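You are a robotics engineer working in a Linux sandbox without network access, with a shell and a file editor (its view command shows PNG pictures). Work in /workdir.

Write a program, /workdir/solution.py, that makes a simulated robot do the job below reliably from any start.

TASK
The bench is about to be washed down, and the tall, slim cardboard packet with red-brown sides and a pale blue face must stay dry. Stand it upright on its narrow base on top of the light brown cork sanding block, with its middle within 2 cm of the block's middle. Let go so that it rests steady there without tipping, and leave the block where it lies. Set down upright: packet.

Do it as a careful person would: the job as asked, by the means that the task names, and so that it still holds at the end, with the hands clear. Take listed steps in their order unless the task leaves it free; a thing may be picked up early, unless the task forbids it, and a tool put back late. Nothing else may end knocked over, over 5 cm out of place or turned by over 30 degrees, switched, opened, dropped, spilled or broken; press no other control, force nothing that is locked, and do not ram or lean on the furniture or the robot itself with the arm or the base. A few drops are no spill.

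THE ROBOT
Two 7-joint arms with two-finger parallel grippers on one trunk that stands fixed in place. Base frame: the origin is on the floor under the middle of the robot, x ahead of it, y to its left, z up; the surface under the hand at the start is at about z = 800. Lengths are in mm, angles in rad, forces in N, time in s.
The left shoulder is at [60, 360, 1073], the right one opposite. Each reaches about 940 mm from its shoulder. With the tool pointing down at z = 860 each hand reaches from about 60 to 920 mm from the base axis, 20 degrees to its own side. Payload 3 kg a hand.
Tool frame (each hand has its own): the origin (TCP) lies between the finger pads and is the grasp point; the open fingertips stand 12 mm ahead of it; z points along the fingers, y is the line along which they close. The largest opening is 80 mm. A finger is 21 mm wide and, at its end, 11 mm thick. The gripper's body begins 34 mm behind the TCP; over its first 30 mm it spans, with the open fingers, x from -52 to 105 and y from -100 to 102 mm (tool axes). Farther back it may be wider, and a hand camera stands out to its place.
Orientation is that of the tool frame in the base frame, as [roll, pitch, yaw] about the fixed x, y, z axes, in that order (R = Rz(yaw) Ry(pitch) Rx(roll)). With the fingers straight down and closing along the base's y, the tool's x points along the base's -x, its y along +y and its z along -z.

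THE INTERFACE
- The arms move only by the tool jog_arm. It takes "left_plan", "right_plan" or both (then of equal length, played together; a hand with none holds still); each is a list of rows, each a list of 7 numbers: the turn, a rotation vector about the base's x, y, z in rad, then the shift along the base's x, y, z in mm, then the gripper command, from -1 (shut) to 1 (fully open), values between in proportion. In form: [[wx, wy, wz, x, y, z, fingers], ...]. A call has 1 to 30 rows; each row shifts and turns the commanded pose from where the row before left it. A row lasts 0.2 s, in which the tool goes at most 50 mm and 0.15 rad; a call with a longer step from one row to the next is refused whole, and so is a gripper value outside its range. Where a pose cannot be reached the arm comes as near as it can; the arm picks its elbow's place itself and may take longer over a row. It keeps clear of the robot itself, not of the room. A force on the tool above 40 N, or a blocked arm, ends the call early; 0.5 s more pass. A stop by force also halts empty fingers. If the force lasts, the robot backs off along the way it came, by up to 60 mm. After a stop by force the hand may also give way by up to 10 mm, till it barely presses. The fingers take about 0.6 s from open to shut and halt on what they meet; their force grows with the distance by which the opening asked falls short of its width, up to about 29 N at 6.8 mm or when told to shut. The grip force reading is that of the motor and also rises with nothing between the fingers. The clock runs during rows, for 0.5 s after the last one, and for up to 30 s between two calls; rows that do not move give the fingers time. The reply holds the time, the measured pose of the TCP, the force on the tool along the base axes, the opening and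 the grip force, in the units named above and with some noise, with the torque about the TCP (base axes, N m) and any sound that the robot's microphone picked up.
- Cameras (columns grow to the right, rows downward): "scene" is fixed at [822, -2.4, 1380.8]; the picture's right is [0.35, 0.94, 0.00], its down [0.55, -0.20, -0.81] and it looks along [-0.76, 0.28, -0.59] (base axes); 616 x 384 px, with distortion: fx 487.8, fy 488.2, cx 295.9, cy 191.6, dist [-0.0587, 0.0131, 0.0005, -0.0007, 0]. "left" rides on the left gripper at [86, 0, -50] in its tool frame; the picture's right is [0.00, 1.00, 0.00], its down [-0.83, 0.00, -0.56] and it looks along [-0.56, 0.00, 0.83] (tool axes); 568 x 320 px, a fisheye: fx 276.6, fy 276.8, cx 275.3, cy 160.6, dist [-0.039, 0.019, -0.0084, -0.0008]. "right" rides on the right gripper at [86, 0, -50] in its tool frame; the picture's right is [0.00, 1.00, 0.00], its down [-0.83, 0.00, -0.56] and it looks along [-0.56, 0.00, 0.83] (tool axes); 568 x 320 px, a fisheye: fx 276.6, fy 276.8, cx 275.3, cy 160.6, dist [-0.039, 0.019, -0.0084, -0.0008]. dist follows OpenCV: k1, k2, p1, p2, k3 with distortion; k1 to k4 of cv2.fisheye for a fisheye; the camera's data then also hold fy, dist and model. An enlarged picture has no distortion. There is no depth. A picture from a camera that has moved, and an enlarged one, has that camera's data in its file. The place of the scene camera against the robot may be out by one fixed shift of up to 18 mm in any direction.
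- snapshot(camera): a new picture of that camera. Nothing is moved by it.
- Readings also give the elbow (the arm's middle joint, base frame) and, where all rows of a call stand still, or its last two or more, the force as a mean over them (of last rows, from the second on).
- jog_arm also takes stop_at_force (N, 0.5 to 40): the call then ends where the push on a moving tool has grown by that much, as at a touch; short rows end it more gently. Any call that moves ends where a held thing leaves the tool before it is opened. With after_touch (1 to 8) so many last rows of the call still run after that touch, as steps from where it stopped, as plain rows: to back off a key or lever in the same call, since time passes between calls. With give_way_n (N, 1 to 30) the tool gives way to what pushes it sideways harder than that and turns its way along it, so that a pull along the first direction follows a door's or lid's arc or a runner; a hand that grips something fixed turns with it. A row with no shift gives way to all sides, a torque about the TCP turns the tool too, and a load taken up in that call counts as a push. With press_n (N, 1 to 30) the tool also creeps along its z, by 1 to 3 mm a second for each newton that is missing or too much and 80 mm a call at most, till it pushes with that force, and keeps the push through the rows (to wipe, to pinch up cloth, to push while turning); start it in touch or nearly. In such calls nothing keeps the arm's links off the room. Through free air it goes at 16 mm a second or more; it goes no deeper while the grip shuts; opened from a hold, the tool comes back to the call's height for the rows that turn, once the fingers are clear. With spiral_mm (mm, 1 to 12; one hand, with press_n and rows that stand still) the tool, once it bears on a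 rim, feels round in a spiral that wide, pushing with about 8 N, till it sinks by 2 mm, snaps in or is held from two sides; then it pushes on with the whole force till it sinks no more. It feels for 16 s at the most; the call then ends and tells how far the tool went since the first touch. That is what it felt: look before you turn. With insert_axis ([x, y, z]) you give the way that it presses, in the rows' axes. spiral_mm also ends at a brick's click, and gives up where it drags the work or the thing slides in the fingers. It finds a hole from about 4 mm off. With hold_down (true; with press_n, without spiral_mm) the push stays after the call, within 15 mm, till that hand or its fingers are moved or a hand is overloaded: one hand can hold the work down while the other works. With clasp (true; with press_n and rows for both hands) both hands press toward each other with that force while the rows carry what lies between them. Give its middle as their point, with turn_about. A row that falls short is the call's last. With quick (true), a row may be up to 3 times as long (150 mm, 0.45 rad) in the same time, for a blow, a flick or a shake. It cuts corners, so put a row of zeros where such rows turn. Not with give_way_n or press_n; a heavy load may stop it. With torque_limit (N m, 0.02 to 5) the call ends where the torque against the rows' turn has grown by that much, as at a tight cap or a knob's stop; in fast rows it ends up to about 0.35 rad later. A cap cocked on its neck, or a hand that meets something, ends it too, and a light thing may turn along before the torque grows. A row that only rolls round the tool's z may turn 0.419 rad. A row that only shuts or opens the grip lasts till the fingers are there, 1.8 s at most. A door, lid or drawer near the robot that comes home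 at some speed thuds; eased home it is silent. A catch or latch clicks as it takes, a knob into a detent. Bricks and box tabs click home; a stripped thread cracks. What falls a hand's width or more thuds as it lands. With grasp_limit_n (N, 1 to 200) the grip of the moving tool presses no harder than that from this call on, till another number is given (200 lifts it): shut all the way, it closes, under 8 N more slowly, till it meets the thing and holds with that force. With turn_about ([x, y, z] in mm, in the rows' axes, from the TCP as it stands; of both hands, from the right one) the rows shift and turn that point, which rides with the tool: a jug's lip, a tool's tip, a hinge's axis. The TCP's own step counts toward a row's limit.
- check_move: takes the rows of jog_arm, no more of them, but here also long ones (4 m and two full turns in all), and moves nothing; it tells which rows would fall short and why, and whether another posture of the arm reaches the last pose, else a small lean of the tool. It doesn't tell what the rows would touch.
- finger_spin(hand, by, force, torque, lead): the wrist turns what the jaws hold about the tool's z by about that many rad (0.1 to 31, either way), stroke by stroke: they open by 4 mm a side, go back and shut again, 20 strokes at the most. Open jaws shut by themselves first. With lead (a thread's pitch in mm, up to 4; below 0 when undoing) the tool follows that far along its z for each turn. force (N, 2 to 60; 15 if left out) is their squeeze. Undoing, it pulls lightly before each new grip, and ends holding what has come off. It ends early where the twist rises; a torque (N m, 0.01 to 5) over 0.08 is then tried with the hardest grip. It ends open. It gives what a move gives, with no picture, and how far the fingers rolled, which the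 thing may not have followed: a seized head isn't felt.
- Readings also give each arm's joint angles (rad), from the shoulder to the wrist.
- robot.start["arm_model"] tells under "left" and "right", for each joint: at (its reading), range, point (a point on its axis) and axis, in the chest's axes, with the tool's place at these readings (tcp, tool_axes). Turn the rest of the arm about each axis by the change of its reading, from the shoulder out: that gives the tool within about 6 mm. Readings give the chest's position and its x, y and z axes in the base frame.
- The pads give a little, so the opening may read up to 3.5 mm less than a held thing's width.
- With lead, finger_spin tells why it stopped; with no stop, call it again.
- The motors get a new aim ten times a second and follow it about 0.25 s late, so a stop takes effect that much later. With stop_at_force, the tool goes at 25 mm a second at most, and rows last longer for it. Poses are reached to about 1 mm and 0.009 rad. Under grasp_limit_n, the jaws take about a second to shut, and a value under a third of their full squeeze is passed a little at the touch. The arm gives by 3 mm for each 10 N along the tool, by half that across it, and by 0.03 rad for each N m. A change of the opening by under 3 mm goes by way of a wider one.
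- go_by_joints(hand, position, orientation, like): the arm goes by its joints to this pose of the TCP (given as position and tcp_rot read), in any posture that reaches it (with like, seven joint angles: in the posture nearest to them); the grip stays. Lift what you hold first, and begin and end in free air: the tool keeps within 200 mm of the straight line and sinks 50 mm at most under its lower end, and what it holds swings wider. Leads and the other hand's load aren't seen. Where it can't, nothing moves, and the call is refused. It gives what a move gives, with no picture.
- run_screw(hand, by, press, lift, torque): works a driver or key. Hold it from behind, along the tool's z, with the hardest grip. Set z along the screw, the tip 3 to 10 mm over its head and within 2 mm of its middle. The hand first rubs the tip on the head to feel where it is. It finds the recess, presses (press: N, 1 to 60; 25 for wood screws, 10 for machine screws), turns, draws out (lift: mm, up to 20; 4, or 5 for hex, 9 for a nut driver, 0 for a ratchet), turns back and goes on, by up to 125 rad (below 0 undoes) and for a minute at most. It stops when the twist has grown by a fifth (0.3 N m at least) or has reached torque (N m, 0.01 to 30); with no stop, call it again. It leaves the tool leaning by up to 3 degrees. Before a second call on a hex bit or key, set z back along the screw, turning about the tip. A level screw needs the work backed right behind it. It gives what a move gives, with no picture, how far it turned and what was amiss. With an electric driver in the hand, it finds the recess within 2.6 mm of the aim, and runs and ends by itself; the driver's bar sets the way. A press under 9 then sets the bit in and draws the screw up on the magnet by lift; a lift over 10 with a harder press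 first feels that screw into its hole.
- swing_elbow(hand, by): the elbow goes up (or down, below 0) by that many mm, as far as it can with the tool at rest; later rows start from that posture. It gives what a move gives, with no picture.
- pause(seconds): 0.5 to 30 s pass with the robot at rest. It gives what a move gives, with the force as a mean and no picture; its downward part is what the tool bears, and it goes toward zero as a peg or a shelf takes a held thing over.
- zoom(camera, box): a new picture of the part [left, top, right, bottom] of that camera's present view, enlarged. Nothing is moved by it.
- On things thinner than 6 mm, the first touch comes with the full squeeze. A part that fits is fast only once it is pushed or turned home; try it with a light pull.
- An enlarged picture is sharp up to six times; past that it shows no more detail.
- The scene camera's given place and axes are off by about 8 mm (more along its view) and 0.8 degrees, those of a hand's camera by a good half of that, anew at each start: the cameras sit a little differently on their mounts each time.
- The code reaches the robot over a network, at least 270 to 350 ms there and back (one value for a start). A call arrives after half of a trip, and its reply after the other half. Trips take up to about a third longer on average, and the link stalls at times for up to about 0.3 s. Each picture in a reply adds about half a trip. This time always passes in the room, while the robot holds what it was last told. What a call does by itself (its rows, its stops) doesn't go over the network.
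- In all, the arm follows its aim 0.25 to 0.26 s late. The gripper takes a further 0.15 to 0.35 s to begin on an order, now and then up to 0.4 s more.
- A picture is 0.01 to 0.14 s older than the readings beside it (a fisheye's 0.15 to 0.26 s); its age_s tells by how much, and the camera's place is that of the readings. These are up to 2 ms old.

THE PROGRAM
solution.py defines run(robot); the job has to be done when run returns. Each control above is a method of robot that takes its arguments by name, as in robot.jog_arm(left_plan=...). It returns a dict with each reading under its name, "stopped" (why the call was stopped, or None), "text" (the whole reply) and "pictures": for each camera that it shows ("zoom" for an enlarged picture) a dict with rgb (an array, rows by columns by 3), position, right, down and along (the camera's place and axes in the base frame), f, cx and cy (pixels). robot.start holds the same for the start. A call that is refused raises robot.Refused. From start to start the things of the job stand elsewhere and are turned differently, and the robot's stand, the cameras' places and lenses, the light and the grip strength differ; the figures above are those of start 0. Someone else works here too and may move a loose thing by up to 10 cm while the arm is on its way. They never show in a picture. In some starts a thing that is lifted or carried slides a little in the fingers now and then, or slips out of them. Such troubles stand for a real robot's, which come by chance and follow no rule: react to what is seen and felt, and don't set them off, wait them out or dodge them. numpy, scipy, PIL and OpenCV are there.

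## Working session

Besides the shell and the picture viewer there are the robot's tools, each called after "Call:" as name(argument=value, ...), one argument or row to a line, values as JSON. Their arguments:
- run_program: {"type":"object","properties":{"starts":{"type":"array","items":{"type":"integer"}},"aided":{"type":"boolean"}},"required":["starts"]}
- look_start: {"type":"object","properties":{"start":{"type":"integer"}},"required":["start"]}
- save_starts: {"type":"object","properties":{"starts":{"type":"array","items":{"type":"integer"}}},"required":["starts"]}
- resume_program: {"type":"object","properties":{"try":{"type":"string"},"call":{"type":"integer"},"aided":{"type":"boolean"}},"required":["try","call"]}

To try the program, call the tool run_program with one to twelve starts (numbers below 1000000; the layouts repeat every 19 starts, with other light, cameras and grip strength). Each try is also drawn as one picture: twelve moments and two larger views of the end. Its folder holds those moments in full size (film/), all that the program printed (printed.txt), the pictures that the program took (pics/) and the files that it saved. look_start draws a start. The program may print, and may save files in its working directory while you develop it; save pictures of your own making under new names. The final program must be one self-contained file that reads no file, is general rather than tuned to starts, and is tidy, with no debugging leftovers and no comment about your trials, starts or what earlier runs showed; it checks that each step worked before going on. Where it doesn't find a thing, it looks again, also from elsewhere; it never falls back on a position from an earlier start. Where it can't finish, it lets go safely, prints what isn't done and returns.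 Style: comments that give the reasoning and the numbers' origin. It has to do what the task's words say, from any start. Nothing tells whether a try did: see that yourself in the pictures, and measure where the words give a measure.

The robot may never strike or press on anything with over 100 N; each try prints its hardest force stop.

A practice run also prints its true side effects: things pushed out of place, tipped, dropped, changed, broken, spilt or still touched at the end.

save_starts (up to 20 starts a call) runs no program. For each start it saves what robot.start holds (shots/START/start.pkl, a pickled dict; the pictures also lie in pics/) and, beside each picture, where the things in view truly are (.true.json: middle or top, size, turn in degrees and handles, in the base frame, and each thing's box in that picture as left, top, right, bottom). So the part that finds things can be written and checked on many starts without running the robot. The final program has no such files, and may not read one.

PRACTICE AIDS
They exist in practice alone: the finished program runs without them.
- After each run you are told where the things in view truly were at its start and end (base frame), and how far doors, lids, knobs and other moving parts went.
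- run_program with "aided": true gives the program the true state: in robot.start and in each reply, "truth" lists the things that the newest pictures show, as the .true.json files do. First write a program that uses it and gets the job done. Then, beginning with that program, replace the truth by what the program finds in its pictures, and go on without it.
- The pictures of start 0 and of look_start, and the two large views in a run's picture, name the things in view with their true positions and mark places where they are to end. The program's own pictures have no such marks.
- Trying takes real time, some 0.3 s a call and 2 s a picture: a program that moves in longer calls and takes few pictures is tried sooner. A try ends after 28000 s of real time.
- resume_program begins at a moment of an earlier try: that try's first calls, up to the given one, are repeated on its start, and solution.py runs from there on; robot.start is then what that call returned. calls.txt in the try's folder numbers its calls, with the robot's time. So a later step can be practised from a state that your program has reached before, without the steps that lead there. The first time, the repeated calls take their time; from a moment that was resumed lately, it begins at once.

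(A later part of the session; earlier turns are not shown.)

Call:
run_program(
  starts=[0,1,2],
  aided=true,
)

```text
start 0: the program ran to its end; ended at 29 s after 13 calls; force stops 0; side effects: none; picture: runs/002_start0/film.png
truly, at the start (base frame, mm): lawn feed packet middle [292.0, 183.0, 931.0], turned -139.0 degrees; sanding block middle [374.0, 83.0, 815.0], turned 179.0 degrees; measuring tape hook middle [720.0, 41.0, 817.0], slid to 50.0 (shut 0.0, open 50.0); sponge middle [629.0, 590.0, 816.0]
truly, at the end (base frame, mm): lawn feed packet middle [375.0, 83.0, 961.0], turned 179.0 degrees; sanding block middle [374.0, 83.0, 815.0], turned 179.0 degrees
truly, parts that move: measuring tape hook slides from 0 (shut) to 50 (open) mm: 50 at the start, 50 to 50 on the way, 50 at the end; measuring tape slides from 0 (shut) to 50 (open) mm: 50 at the start, 50 to 50 on the way, 50 at the end
 931.0] -139.0 0 B [374.0, 83.0, 815.0] 179.0
     [[292.1, 181.3, 1131.0], [3.138, 0.0, -2.428], [0.5, 0.0, -0.1], [0.01, 0.0, -0.02], 80.0, 0.1, [-0.138, -1.061, 0.569, 2.621, 0.489, 1.515, 0.848]]
down t 11.7 None [] P [292.0, 183.0, 931.0] -139.0 0 B [374.0, 83.0, 815.0] 179.0
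     [[291.8, 183.7, 1036.1], [-3.135, -0.005, -2.428], [-0.3, -0.2, -0.1], [0.01, 0.01, 0.01], 80.0, 0.0, [-0.091, -1.044, 0.698, 2.836, 0.625, 1.285, 0.824]]
grip t 13.7 None [] P [292.0, 183.0, 931.0] -139.0 0 B [374.0, 83.0, 815.0] 179.0
     [[291.8, 183.7, 1036.3], [-3.137, -0.005, -2.428], [-0.6, 0.0, -0.7], [0.02, 0.02, 0.01], 39.9, 28.8, [-0.091, -1.044, 0.698, 2.836, 0.625, 1.285, 0.824]]
lift t 15.8 None [] P [292.0, 183.0, 985.0] -139.0 0 B [374.0, 83.0, 815.0] 179.0
     [[292.2, 182.8, 1090.8], [3.142, 0.0, -2.426], [0.0, 1.2, -5.8], [-0.02, 0.0, 0.0], 39.9, 29.1, [-0.126, -1.073, 0.623, 2.719, 0.545, 1.428, 0.834]]
pause t 17.6 None [] P [292.0, 183.0, 985.0] -139.0 0 B [374.0, 83.0, 815.0] 179.0
     [[292.3, 182.4, 1090.8], [3.141, 0.002, -2.428], [0.1, 0.2, -4.6], [0.02, -0.01, -0.03], 39.9, 29.0, [-0.126, -1.073, 0.623, 2.719, 0.545, 1.426, 0.834]]
carry t 19.9 None [] P [374.0, 84.0, 985.0] 180.0 0 B [374.0, 83.0, 815.0] 179.0
     [[374.2, 84.0, 1090.3], [-3.14, -0.002, 3.135], [0.2, 0.5, -5.2], [-0.02, -0.04, 0.01], 39.9, 29.0, [-0.131, -0.574, 0.756, 2.426, 0.414, 1.189, 0.368]]
lower t 22.9 stopped in row 11 (left hand): the force on the tool changed by as much as was asked; the commanded pose now lies on the row's line, as far along as the tool got [] P [374.0, 83.0, 961.0] 179.0 0 B [374.0, 83.0, 815.0] 179.0
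     [[374.5, 83.1, 1066.5], [-3.14, -0.002, 3.121], [0.7, -0.6, -2.4], [0.0, -0.03, 0.01], 39.9, 29.3, [-0.147, -0.555, 0.794, 2.466, 0.433, 1.126, 0.347]]
pause t 24.7 None [] P [374.0, 83.0, 961.0] 179.0 0 B [374.0, 83.0, 815.0] 179.0
     [[374.5, 83.2, 1066.5], [-3.14, -0.004, 3.121], [-0.8, -0.1, -3.0], [-0.01, 0.01, 0.01], 39.9, 28.8, [-0.147, -0.555, 0.794, 2.466, 0.433, 1.126, 0.347]]
grip t 26.8 None [] P [375.0, 83.0, 961.0] 179.0 0 B [374.0, 83.0, 815.0] 179.0
     [[374.1, 82.6, 1066.5], [3.14, 0.0, 3.121], [0.9, -0.3, 0.9], [0.0, -0.05, 0.03], 79.8, 0.1, [-0.147, -0.557, 0.798, 2.466, 0.431, 1.124, 0.353]]
away t 29.0 None [] P [375.0, 83.0, 961.0] 179.0 0 B [374.0, 83.0, 815.0] 179.0
     [[373.9, 82.9, 1199.9], [3.14, 0.002, 3.121], [-0.1, 0.2, -0.6], [0.01, 0.0, 0.03], 79.8, 0.1, [-0.155, -0.609, 0.674, 2.178, 0.365, 1.468, 0.365]]

start 1: the program ran to its end; ended at 34 s after 13 calls; force stops 0; side effects: none; picture: runs/002_start1/film.png
truly, at the start (base frame, mm): lawn feed packet middle [315.0, 25.0, 931.0], turned -156.0 degrees; sanding block middle [409.0, -225.0, 815.0], turned 19.0 degrees; measuring tape hook middle [720.0, 41.0, 817.0], slid to 50.0 (shut 0.0, open 50.0); measuring tape middle [745.0, 99.0, 817.0], slid to 50.0 (shut 0.0, open 50.0); measuring tape middle [763.0, 146.0, 817.0], slid to 50.0 (shut 0.0, open 50.0); measuring tape middle [781.0, 193.0, 817.0], slid to 50.0 (shut 0.0, open 50.0); measuring tape middle [799.0, 239.0, 817.0], slid to 44.0 (shut 0.0, open 50.0); tape measure middle [842.0, 277.0, 817.0], turned -111.0 degrees
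truly, at the end (base frame, mm): lawn feed packet middle [338.0, -27.0, 931.0], turned -157.0 degrees; sanding block middle [409.0, -225.0, 815.0], turned 19.0 degrees; spray bottle trigger middle [502.0, 802.0, 1025.0], turned to -0.0 degrees (shut 0.0, open 20.0)
truly, parts that move: measuring tape hook slides from 0 (shut) to 50 (open) mm: 50 at the start, 50 to 50 on the way, 50 at the end; measuring tape slides from 0 (shut) to 50 (open) mm: 50 at the start, 44 to 50 on the way, 44 at the end; spray bottle trigger turns from 0 (shut) to 20 (open) degrees: -0 at the start, -0 to -0 on the way, -0 at the end
 0.169]]
above t 9.5 None [] P [315.0, 25.0, 931.0] -156.0 0 B [409.0, -225.0, 815.0] 19.0
     [[316.0, 25.3, 1128.4], [3.14, -0.004, -2.721], [0.0, 0.5, -0.1], [0.0, 0.03, -0.02], 80.0, 0.1, [0.054, -0.449, 0.813, 2.227, 0.34, 1.253, 0.284]]
down t 11.4 None [] P [315.0, 25.0, 931.0] -156.0 0 B [409.0, -225.0, 815.0] 19.0
     [[314.2, 23.8, 1037.5], [3.138, -0.002, -2.721], [-0.1, -0.1, 0.0], [-0.04, -0.01, 0.0], 80.0, 0.1, [0.045, -0.356, 0.901, 2.396, 0.335, 0.998, 0.307]]
grip t 13.8 None [] P [315.0, 25.0, 931.0] -156.0 0 B [409.0, -225.0, 815.0] 19.0
     [[314.0, 24.1, 1037.6], [-3.138, 0.003, -2.723], [0.3, -0.5, 1.1], [0.06, 0.01, 0.03], 39.9, 39.0, [0.045, -0.358, 0.904, 2.398, 0.33, 0.997, 0.314]]
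lift t 15.9 None [] P [317.0, 26.0, 984.0] -156.0 0 B [409.0, -225.0, 815.0] 19.0
     [[316.2, 24.9, 1090.4], [3.138, -0.002, -2.721], [0.1, -0.4, -4.8], [-0.01, 0.02, 0.0], 39.9, 39.1, [0.068, -0.414, 0.834, 2.304, 0.337, 1.147, 0.295]]
pause t 17.7 None [] P [317.0, 26.0, 984.0] -156.0 0 B [409.0, -225.0, 815.0] 19.0
     [[316.2, 24.8, 1089.9], [3.138, -0.002, -2.721], [0.7, -0.5, -4.9], [-0.02, 0.01, 0.03], 39.9, 38.4, [0.068, -0.414, 0.834, 2.306, 0.337, 1.145, 0.295]]
carry t 20.4 stopped in row 9 (right hand): the held thing left the tool; the commanded pose is now the measured one [] P [337.0, -27.0, 931.0] -157.0 0 B [409.0, -225.0, 815.0] 19.0
     [[364.8, -105.5, 1092.1], [3.135, 0.001, -2.768], [-0.2, -0.2, -0.4], [-0.01, -0.01, -0.03], 0.2, 30.9, [0.042, -0.581, 0.581, 2.489, 0.339, 1.173, 0.035]]
lower t 27.3 None [] P [338.0, -27.0, 931.0] -157.0 0 B [409.0, -225.0, 815.0] 19.0
     [[409.8, -224.0, 1058.9], [3.138, 0.006, -2.808], [-0.1, 0.1, -0.2], [0.01, 0.0, 0.0], 0.2, 30.8, [-0.058, -0.569, 0.401, 2.618, 0.25, 1.065, -0.169]]
pause t 29.2 None [] P [338.0, -27.0, 931.0] -157.0 0 B [409.0, -225.0, 815.0] 19.0
     [[409.7, -224.0, 1059.0], [3.138, 0.006, -2.808], [0.9, 0.3, 0.5], [0.02, 0.01, -0.01], 0.2, 30.9, [-0.058, -0.571, 0.403, 2.618, 0.25, 1.065, -0.169]]
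grip t 31.4 None [] P [338.0, -27.0, 931.0] -157.0 0 B [409.0, -225.0, 815.0] 19.0
     [[409.5, -224.2, 1059.0], [3.141, 0.0, -2.808], [-1.1, 0.4, 0.1], [0.01, 0.03, 0.03], 79.8, 0.0, [-0.059, -0.567, 0.405, 2.615, 0.244, 1.07, -0.166]]
away t 33.9 None [] P [338.0, -27.0, 931.0] -157.0 0 B [409.0, -225.0, 815.0] 19.0
     [[408.5, -224.6, 1198.9], [3.141, 0.0, -2.808], [-0.6, -0.1, -0.3], [0.0, 0.03, 0.01], 79.8, 0.0, [-0.08, -0.63, 0.34, 2.302, 0.199, 1.443, -0.161]]

start 2: the program ran to its end; ended at 32 s after 13 calls; force stops 0; side effects: none; picture: runs/002_start2/film.png
truly, at the start (base frame, mm): lawn feed packet middle [298.0, -49.0, 931.0], turned -85.0 degrees; sanding block middle [468.0, -311.0, 815.0], turned 68.0 degrees
truly, at the end (base frame, mm): lawn feed packet middle [467.0, -313.0, 961.0], turned -112.0 degrees; sanding block middle [468.0, -311.0, 815.0], turned 68.0 degrees
truly, parts that move: measuring tape hook slides from 0 (shut) to 50 (open) mm: 50 at the start, 50 to 50 on the way, 50 at the end
] 68.0
     [[297.8, -42.3, 1132.2], [-3.14, -0.002, -1.478], [0.0, 0.8, -0.9], [0.02, 0.0, 0.03], 79.9, 0.0, [0.295, -0.597, 0.534, 2.405, 0.3, 1.278, -1.004]]
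down t 12.0 None [] P [298.0, -49.0, 931.0] -85.0 0 B [468.0, -311.0, 815.0] 68.0
     [[298.6, -48.3, 1035.2], [-3.142, -0.002, -1.491], [-0.3, 0.0, -0.6], [-0.01, 0.05, 0.01], 79.9, 0.0, [0.29, -0.522, 0.607, 2.601, 0.34, 1.011, -1.005]]
grip t 14.3 None [] P [298.0, -49.0, 931.0] -85.0 0 B [468.0, -311.0, 815.0] 68.0
     [[298.5, -48.7, 1035.2], [-3.142, -0.002, -1.491], [0.6, 0.0, -0.4], [-0.02, 0.06, 0.0], 39.8, 38.2, [0.291, -0.524, 0.606, 2.602, 0.342, 1.011, -1.007]]
lift t 16.4 None [] P [296.0, -49.0, 988.0] -85.0 0 B [468.0, -311.0, 815.0] 68.0
     [[296.4, -49.4, 1092.4], [3.138, 0.004, -1.483], [0.2, -0.8, -4.5], [-0.02, -0.03, -0.01], 39.8, 38.3, [0.307, -0.592, 0.543, 2.506, 0.321, 1.176, -1.014]]
pause t 18.3 None [] P [296.0, -49.0, 988.0] -85.0 0 B [468.0, -311.0, 815.0] 68.0
     [[296.4, -49.2, 1092.3], [3.138, 0.004, -1.483], [0.8, -0.2, -5.2], [0.02, -0.04, -0.02], 39.8, 38.5, [0.307, -0.592, 0.543, 2.506, 0.323, 1.176, -1.012]]
carry t 22.4 None [] P [470.0, -311.0, 987.0] -112.0 0 B [468.0, -311.0, 815.0] 68.0
     [[470.1, -311.1, 1090.9], [-3.138, 0.0, -1.95], [0.1, 0.5, -5.8], [-0.01, -0.01, -0.01], 39.8, 37.9, [-0.075, -0.436, 0.178, 2.459, 0.082, 1.11, -1.141]]
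lower t 25.4 stopped in row 11 (right hand): the force on the tool changed by as much as was asked; the commanded pose now lies on the row's line, as far along as the tool got [] P [466.0, -313.0, 961.0] -112.0 0 B [468.0, -311.0, 815.0] 68.0
     [[466.3, -312.5, 1065.2], [-3.14, 0.0, -1.957], [0.7, 0.7, -5.0], [0.0, 0.0, 0.04], 39.8, 38.6, [-0.098, -0.426, 0.202, 2.517, 0.094, 1.042, -1.145]]
pause t 27.3 None [] P [467.0, -313.0, 961.0] -112.0 0 B [468.0, -311.0, 815.0] 68.0
     [[466.4, -312.5, 1065.5], [-3.138, 0.0, -1.957], [0.9, 0.3, -4.6], [0.0, 0.01, -0.02], 39.8, 38.2, [-0.098, -0.426, 0.202, 2.517, 0.094, 1.042, -1.145]]
grip t 29.4 None [] P [467.0, -313.0, 961.0] -112.0 0 B [468.0, -311.0, 815.0] 68.0
     [[466.4, -312.5, 1065.5], [-3.138, 0.0, -1.957], [-0.2, -0.1, 0.7], [0.02, -0.04, -0.01], 79.7, 0.1, [-0.098, -0.426, 0.202, 2.517, 0.094, 1.042, -1.145]]
away t 31.7 None [] P [467.0, -313.0, 961.0] -112.0 0 B [468.0, -311.0, 815.0] 68.0
     [[467.3, -311.1, 1199.8], [3.139, -0.005, -1.956], [0.5, 0.4, -0.1], [0.04, 0.0, -0.02], 79.7, 0.0, [-0.087, -0.478, 0.168, 2.213, 0.073, 1.405, -1.136]]
```

```bash
cd /workdir; ls runs/002_start1 runs/002_start1/film; head -32 runs/002_start2/printed.txt | cut -c1-260; cat runs/002_start2/calls.txt | cut -c1-200
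```

```text
runs/002_start1:
calls.txt
film
film.png
pics
printed.txt
solution.py

runs/002_start1/film:
00_0s.png
01_7s.png
02_7s.png
03_14s.png
04_14s.png
05_21s.png
06_21s.png
07_28s.png
08_28s.png
09_34s.png
10_34s.png
11_34s.png
start t 0.0 None ['scene', 'right', 'left'] P [298.0, -49.0, 931.0] -85.0 0 B [468.0, -311.0, 815.0] 68.0
up t 1.4 None [] P [298.0, -49.0, 931.0] -85.0 0 B [468.0, -311.0, 815.0] 68.0
survey t 3.9 None [] P [298.0, -49.0, 931.0] -85.0 0 B [468.0, -311.0, 815.0] 68.0
t: 3.9
left_position: [298.0, 250.6, 1299.5]
left_tcp_rot: [-3.138, 0.002, -3.141]
left_force: [-0.8, -0.5, 0.0]
left_torque: [0.06, -0.02, 0.0]
left_width: 80.3
left_gripper_force: 0.0
left_joint angles: [1.464, -1.059, -0.443, 2.171, -0.415, 1.95, 1.073]
left_elbow: [70.0, 604.0, 1291.9]
right_position: [300.5, -258.0, 1297.8]
right_tcp_rot: [-3.138, 0.0, 3.14]
right_force: [0.6, -0.1, -0.5]
right_torque: [0.05, 0.05, 0.0]
right_width: 79.9
right_gripper_force: 0.0
right_joint angles: [-0.232, -0.93, 0.307, 2.197, 0.251, 1.843, 0.026]
right_elbow: [-136.3, -287.2, 1326.1]
left joints allow a turn about the tool's z of: [5.76, -4.189]
right joints allow a turn about the tool's z of: [4.189, -5.76]
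chest position: [0.2, -0.4, 1073.0]
chest axes: [[1.0, 0.0001, -0.0001], [-0.0001, 1.0, 0.0005], [0.0001, -0.0005, 1.0]]
park t 6.4 None [] P [298.0, -49.0, 931.0] -85.0 0 B [468.0, -311.0, 815.0] 68.0
     [[300.3, -257.5, 1298.0], [3.141, 0.0, 3.142], [-1.1, 0.9, -0.4], [-0.01, -0.03, 0.05], 79.9, 0.0, [-0.23, -0.93, 0.305, 2.197, 0.253, 1.843, 0.026]]
above t 10.0 None [] P [298.0, -49.0, 931.0] -85.0 0 B [468.0, -311.0, 815.0] 68.0
     [[297.8, -42.3, 1132.2], [-3.14, -0.002, -1.478], [0.0, 0.8, -0.9], [0.02, 0.0, 0.03], 79.9, 0.0, [0.295, -0.597, 0.534, 2.405, 0.3, 1.278, -1.004]]
down t 12.0 None [] P [298.0, -49.0, 931.0] -85.0 0 B [468.0, -311.0, 815.0] 68.0
     [[298.6, -48.3, 1035.2], [-3.142, -0.002, -1.491], [-0.3, 0.0, -0.6], [-0.01, 0.05, 0.01], 79.9, 0.0, [0.29, -0.522, 0.607, 2.601, 0.34, 1.011, -1.005]]
grip t 14.3 None [] P [298.0, -49.0, 931.0] -85.0 0 B [468.0, -311.0, 815.0] 68.0
     [[298.5, -48.7, 1035.2], [-3.142, -0.002, -1.491], [0.6, 0.0, -0.4], [-0.02, 0.06, 0.0], 39.8, 38.2, [0.291, -0.524, 0.606, 2.602, 0.342, 1.011, -1.007]]
1 1.4 s jog_arm
2 3.9 s jog_arm
3 6.4 s jog_arm
4 10.0 s jog_arm
5 12.0 s jog_arm
6 14.3 s jog_arm
7 16.4 s jog_arm
8 18.3 s pause
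9 22.4 s jog_arm
10 25.4 s jog_arm
11 27.3 s pause
12 29.4 s jog_arm
13 31.7 s jog_arm
```

View /workdir/runs/002_start1/film.png

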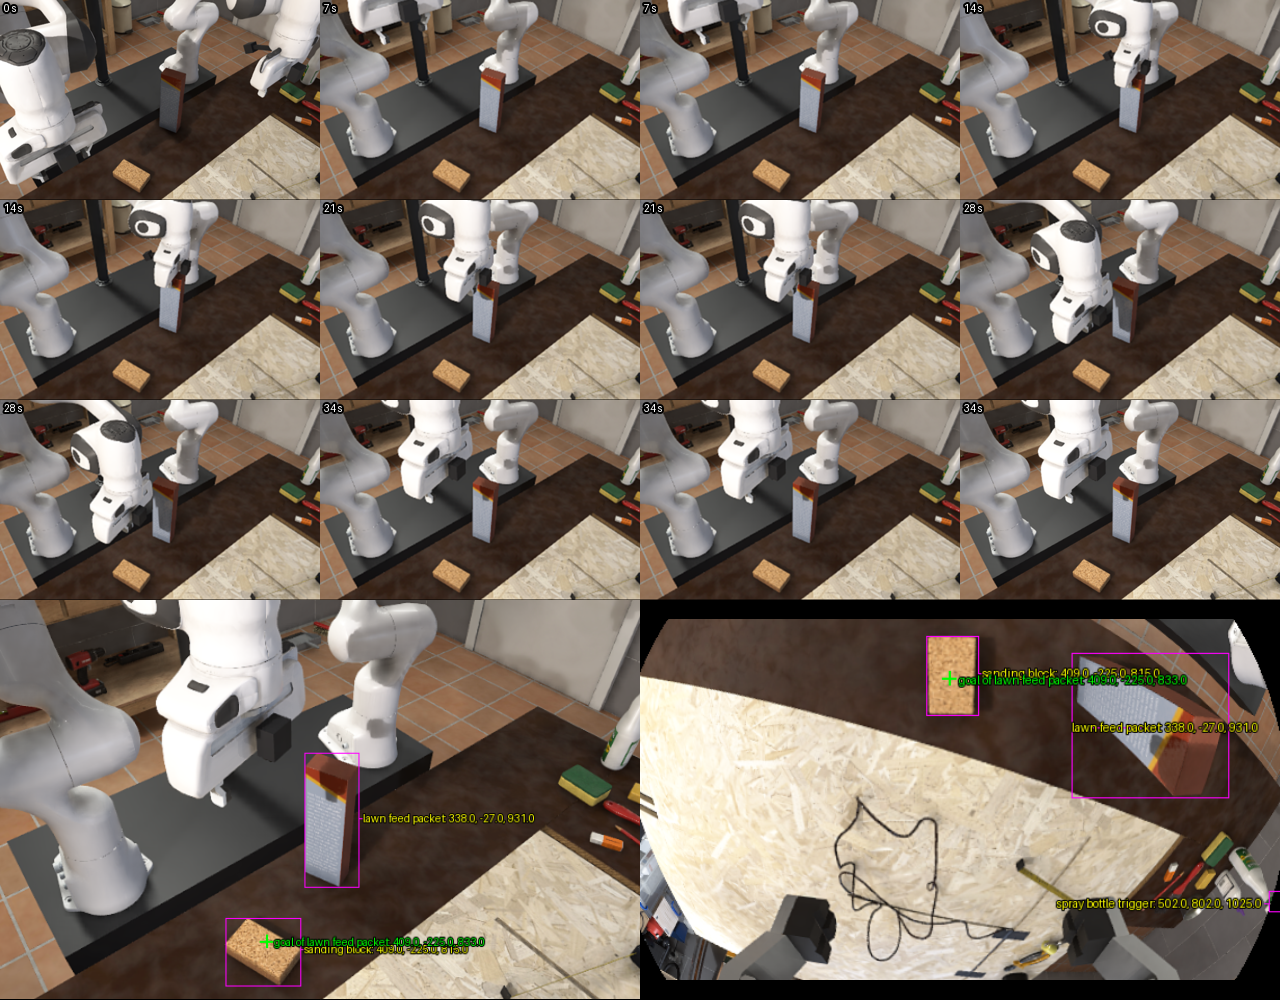

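```bash
cd /workdir; cat > solution.py <<'E'
import numpy as np, pickle
from scipy.spatial.transform import Rotation as Rot
SH={'left':np.array([60,360.]),'right':np.array([60,-360.])}
def down(yaw,lean=0): return Rot.from_euler('z',yaw)*Rot.from_euler('y',lean)*Rot.from_euler('xyz',[np.pi,0,np.pi])
def wrap(a,p=np.pi): return (a+p/2)%p-p/2
class B:
    def __init__(s,r):
        s.r=r; s.last=r.start; s.g={'left':1,'right':1}; s.T={}; s.h=None; s.prev=None; s.data=[]; s.note(r.start,'start'); s.cmd={h:s.pose(h) for h in SH}
    def note(s,o,tag):
        s.last={**s.last,**o}
        for t in o.get('truth',[]) if isinstance(o.get('truth',[]),list) else o['truth']['things']: s.T[t['name']]=t
        p=s.T.get('lawn feed packet',{});b=s.T.get('sanding block',{})
        h=s.h; ex=''
        if h: ex=f"tcp {s.last[h+'_position']} err {np.round(s.pose(h)[0]-s.cmd[h][0],1)} fz {s.last[h+'_force'][2]} w {s.last[h+'_width']} rel {np.round(s.pose(h)[1].inv().apply(np.array(p['centre'])-s.pose(h)[0]))}"
        print(tag,o.get('t'),(o.get('stopped') or '')[:70],'P',p.get('centre'),p.get('yaw'),p.get('tilt'),'B',b.get('centre'),b.get('yaw'),ex)
    def snap(s,cams,tag):
        pics={}
        for c in cams:
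            o=s.r.snapshot(camera=c); pics[c]=o['pictures'][c]; s.note(o,'snap')
        s.data.append(dict(tag=tag,pics=pics,T=dict(s.T),h=s.h,last={k:v for k,v in s.last.items() if k not in('pictures','truth')}))
        pickle.dump(s.data,open('data.pkl','wb'))
    def pose(s,h): return np.array(s.last[h+'_position']),Rot.from_euler('xyz',s.last[h+'_tcp_rot'])
    def move(s,goals,v=40,tag='',**kw):
        n=1;D={}
        for h,(p,R) in goals.items():
            p0,R0=s.cmd[h]; d=np.array(p)-p0; w=(R*R0.inv()).as_rotvec(); D[h]=np.r_[w,d]
            n=max(n,int(np.ceil(np.linalg.norm(d)/v)),int(np.ceil(np.linalg.norm(w)/0.13)))
        n=min(n,27); wts=np.convolve(np.ones(n),[.25,.5,.25])/n
        o=s.r.jog_arm(**{h+'_plan':[list(map(float,d*w))+[s.g[h]] for w in wts]+[[0]*6+[s.g[h]]] for h,d in D.items()},**kw)
        s.last={**s.last,**o}
        for h,(p,R) in goals.items(): s.cmd[h]=s.pose(h) if o['stopped'] else (np.array(p,float),R)
        s.note(o,tag); return o
    def grip(s,h,g,**kw):
        s.g[h]=g; o=s.r.jog_arm(**{h+'_plan':[[0]*6+[g]]*2},**kw); s.note(o,'grip'); return o
def run(robot):
    b=B(robot)
    b.move({h:(np.r_[b.pose(h)[0][:2],1250],down(0)) for h in SH},tag='up')
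    b.move({'left':([340,260,1280],down(0,.26)),'right':([340,-260,1280],down(0,.26))},tag='survey')
    b.snap(['left','right','scene'],'survey')
    P=b.T['lawn feed packet'];K=b.T['sanding block']
    h=min(SH,key=lambda h:max(np.linalg.norm(np.array(t['centre'][:2])-SH[h]) for t in(P,K))); b.h=h
    oth='left' if h=='right' else 'right'; sg=1 if oth=='left' else -1
    b.move({oth:([340,sg*560,1280],down(-sg*.0,.26))},tag='park')
    for attempt in range(3):
        for i in range(3):
            P=b.T['lawn feed packet']; p=np.array(P['centre'][:2]); az=np.arctan2(*(p-SH[h])[::-1])
            if P['tilt']>20: b.move({h:([*p,1200],down(0))},tag='above'); b.snap([h,oth,'scene'],'fallen'); return
            y=az+wrap(np.radians(P['yaw'])-az)
            b.move({h:([*p,1120],down(y))},tag='above')
            b.snap([h],'above')
            if np.linalg.norm(np.array(b.T['lawn feed packet']['centre'][:2])-p)<3: break
        b.move({h:([*p,1036],down(y))},v=20,tag='down')
        b.snap([h],'down')
        b.grip(h,-1)
        b.move({h:([*p,1036+55],down(y))},v=15,tag='lift')
        b.snap([h],'lifted')
        for i in range(3):
            K=b.T['sanding block']; k=np.array(K['centre'][:2]); az=np.arctan2(*(k-SH[h])[::-1])
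            y=az+wrap(np.radians(K['yaw'])-az)
            o=b.move({h:([*k,1091],down(y))},v=20,tag='carry')
            if b.last[h+'_width']<30: break
            if np.linalg.norm(np.array(b.T['sanding block']['centre'][:2])-k)<3: break
        if b.last[h+'_width']<30:
            b.g[h]=1; b.move({h:(b.cmd[h][0]*[1,1,0]+[0,0,1200],b.cmd[h][1])},tag='lost'); b.snap([h,'scene'],'lost'); continue
        b.snap([h,oth,'scene'],'over')
        b.move({h:([*k,1060],down(y))},v=3,tag='lower',stop_at_force=3)
        b.snap([h],'set')
        b.grip(h,1)
        b.move({h:([*k,1150],down(y))},v=20,tag='away')
        b.snap([h,'scene'],'end')
        break
E
```

```text
(no output)
```

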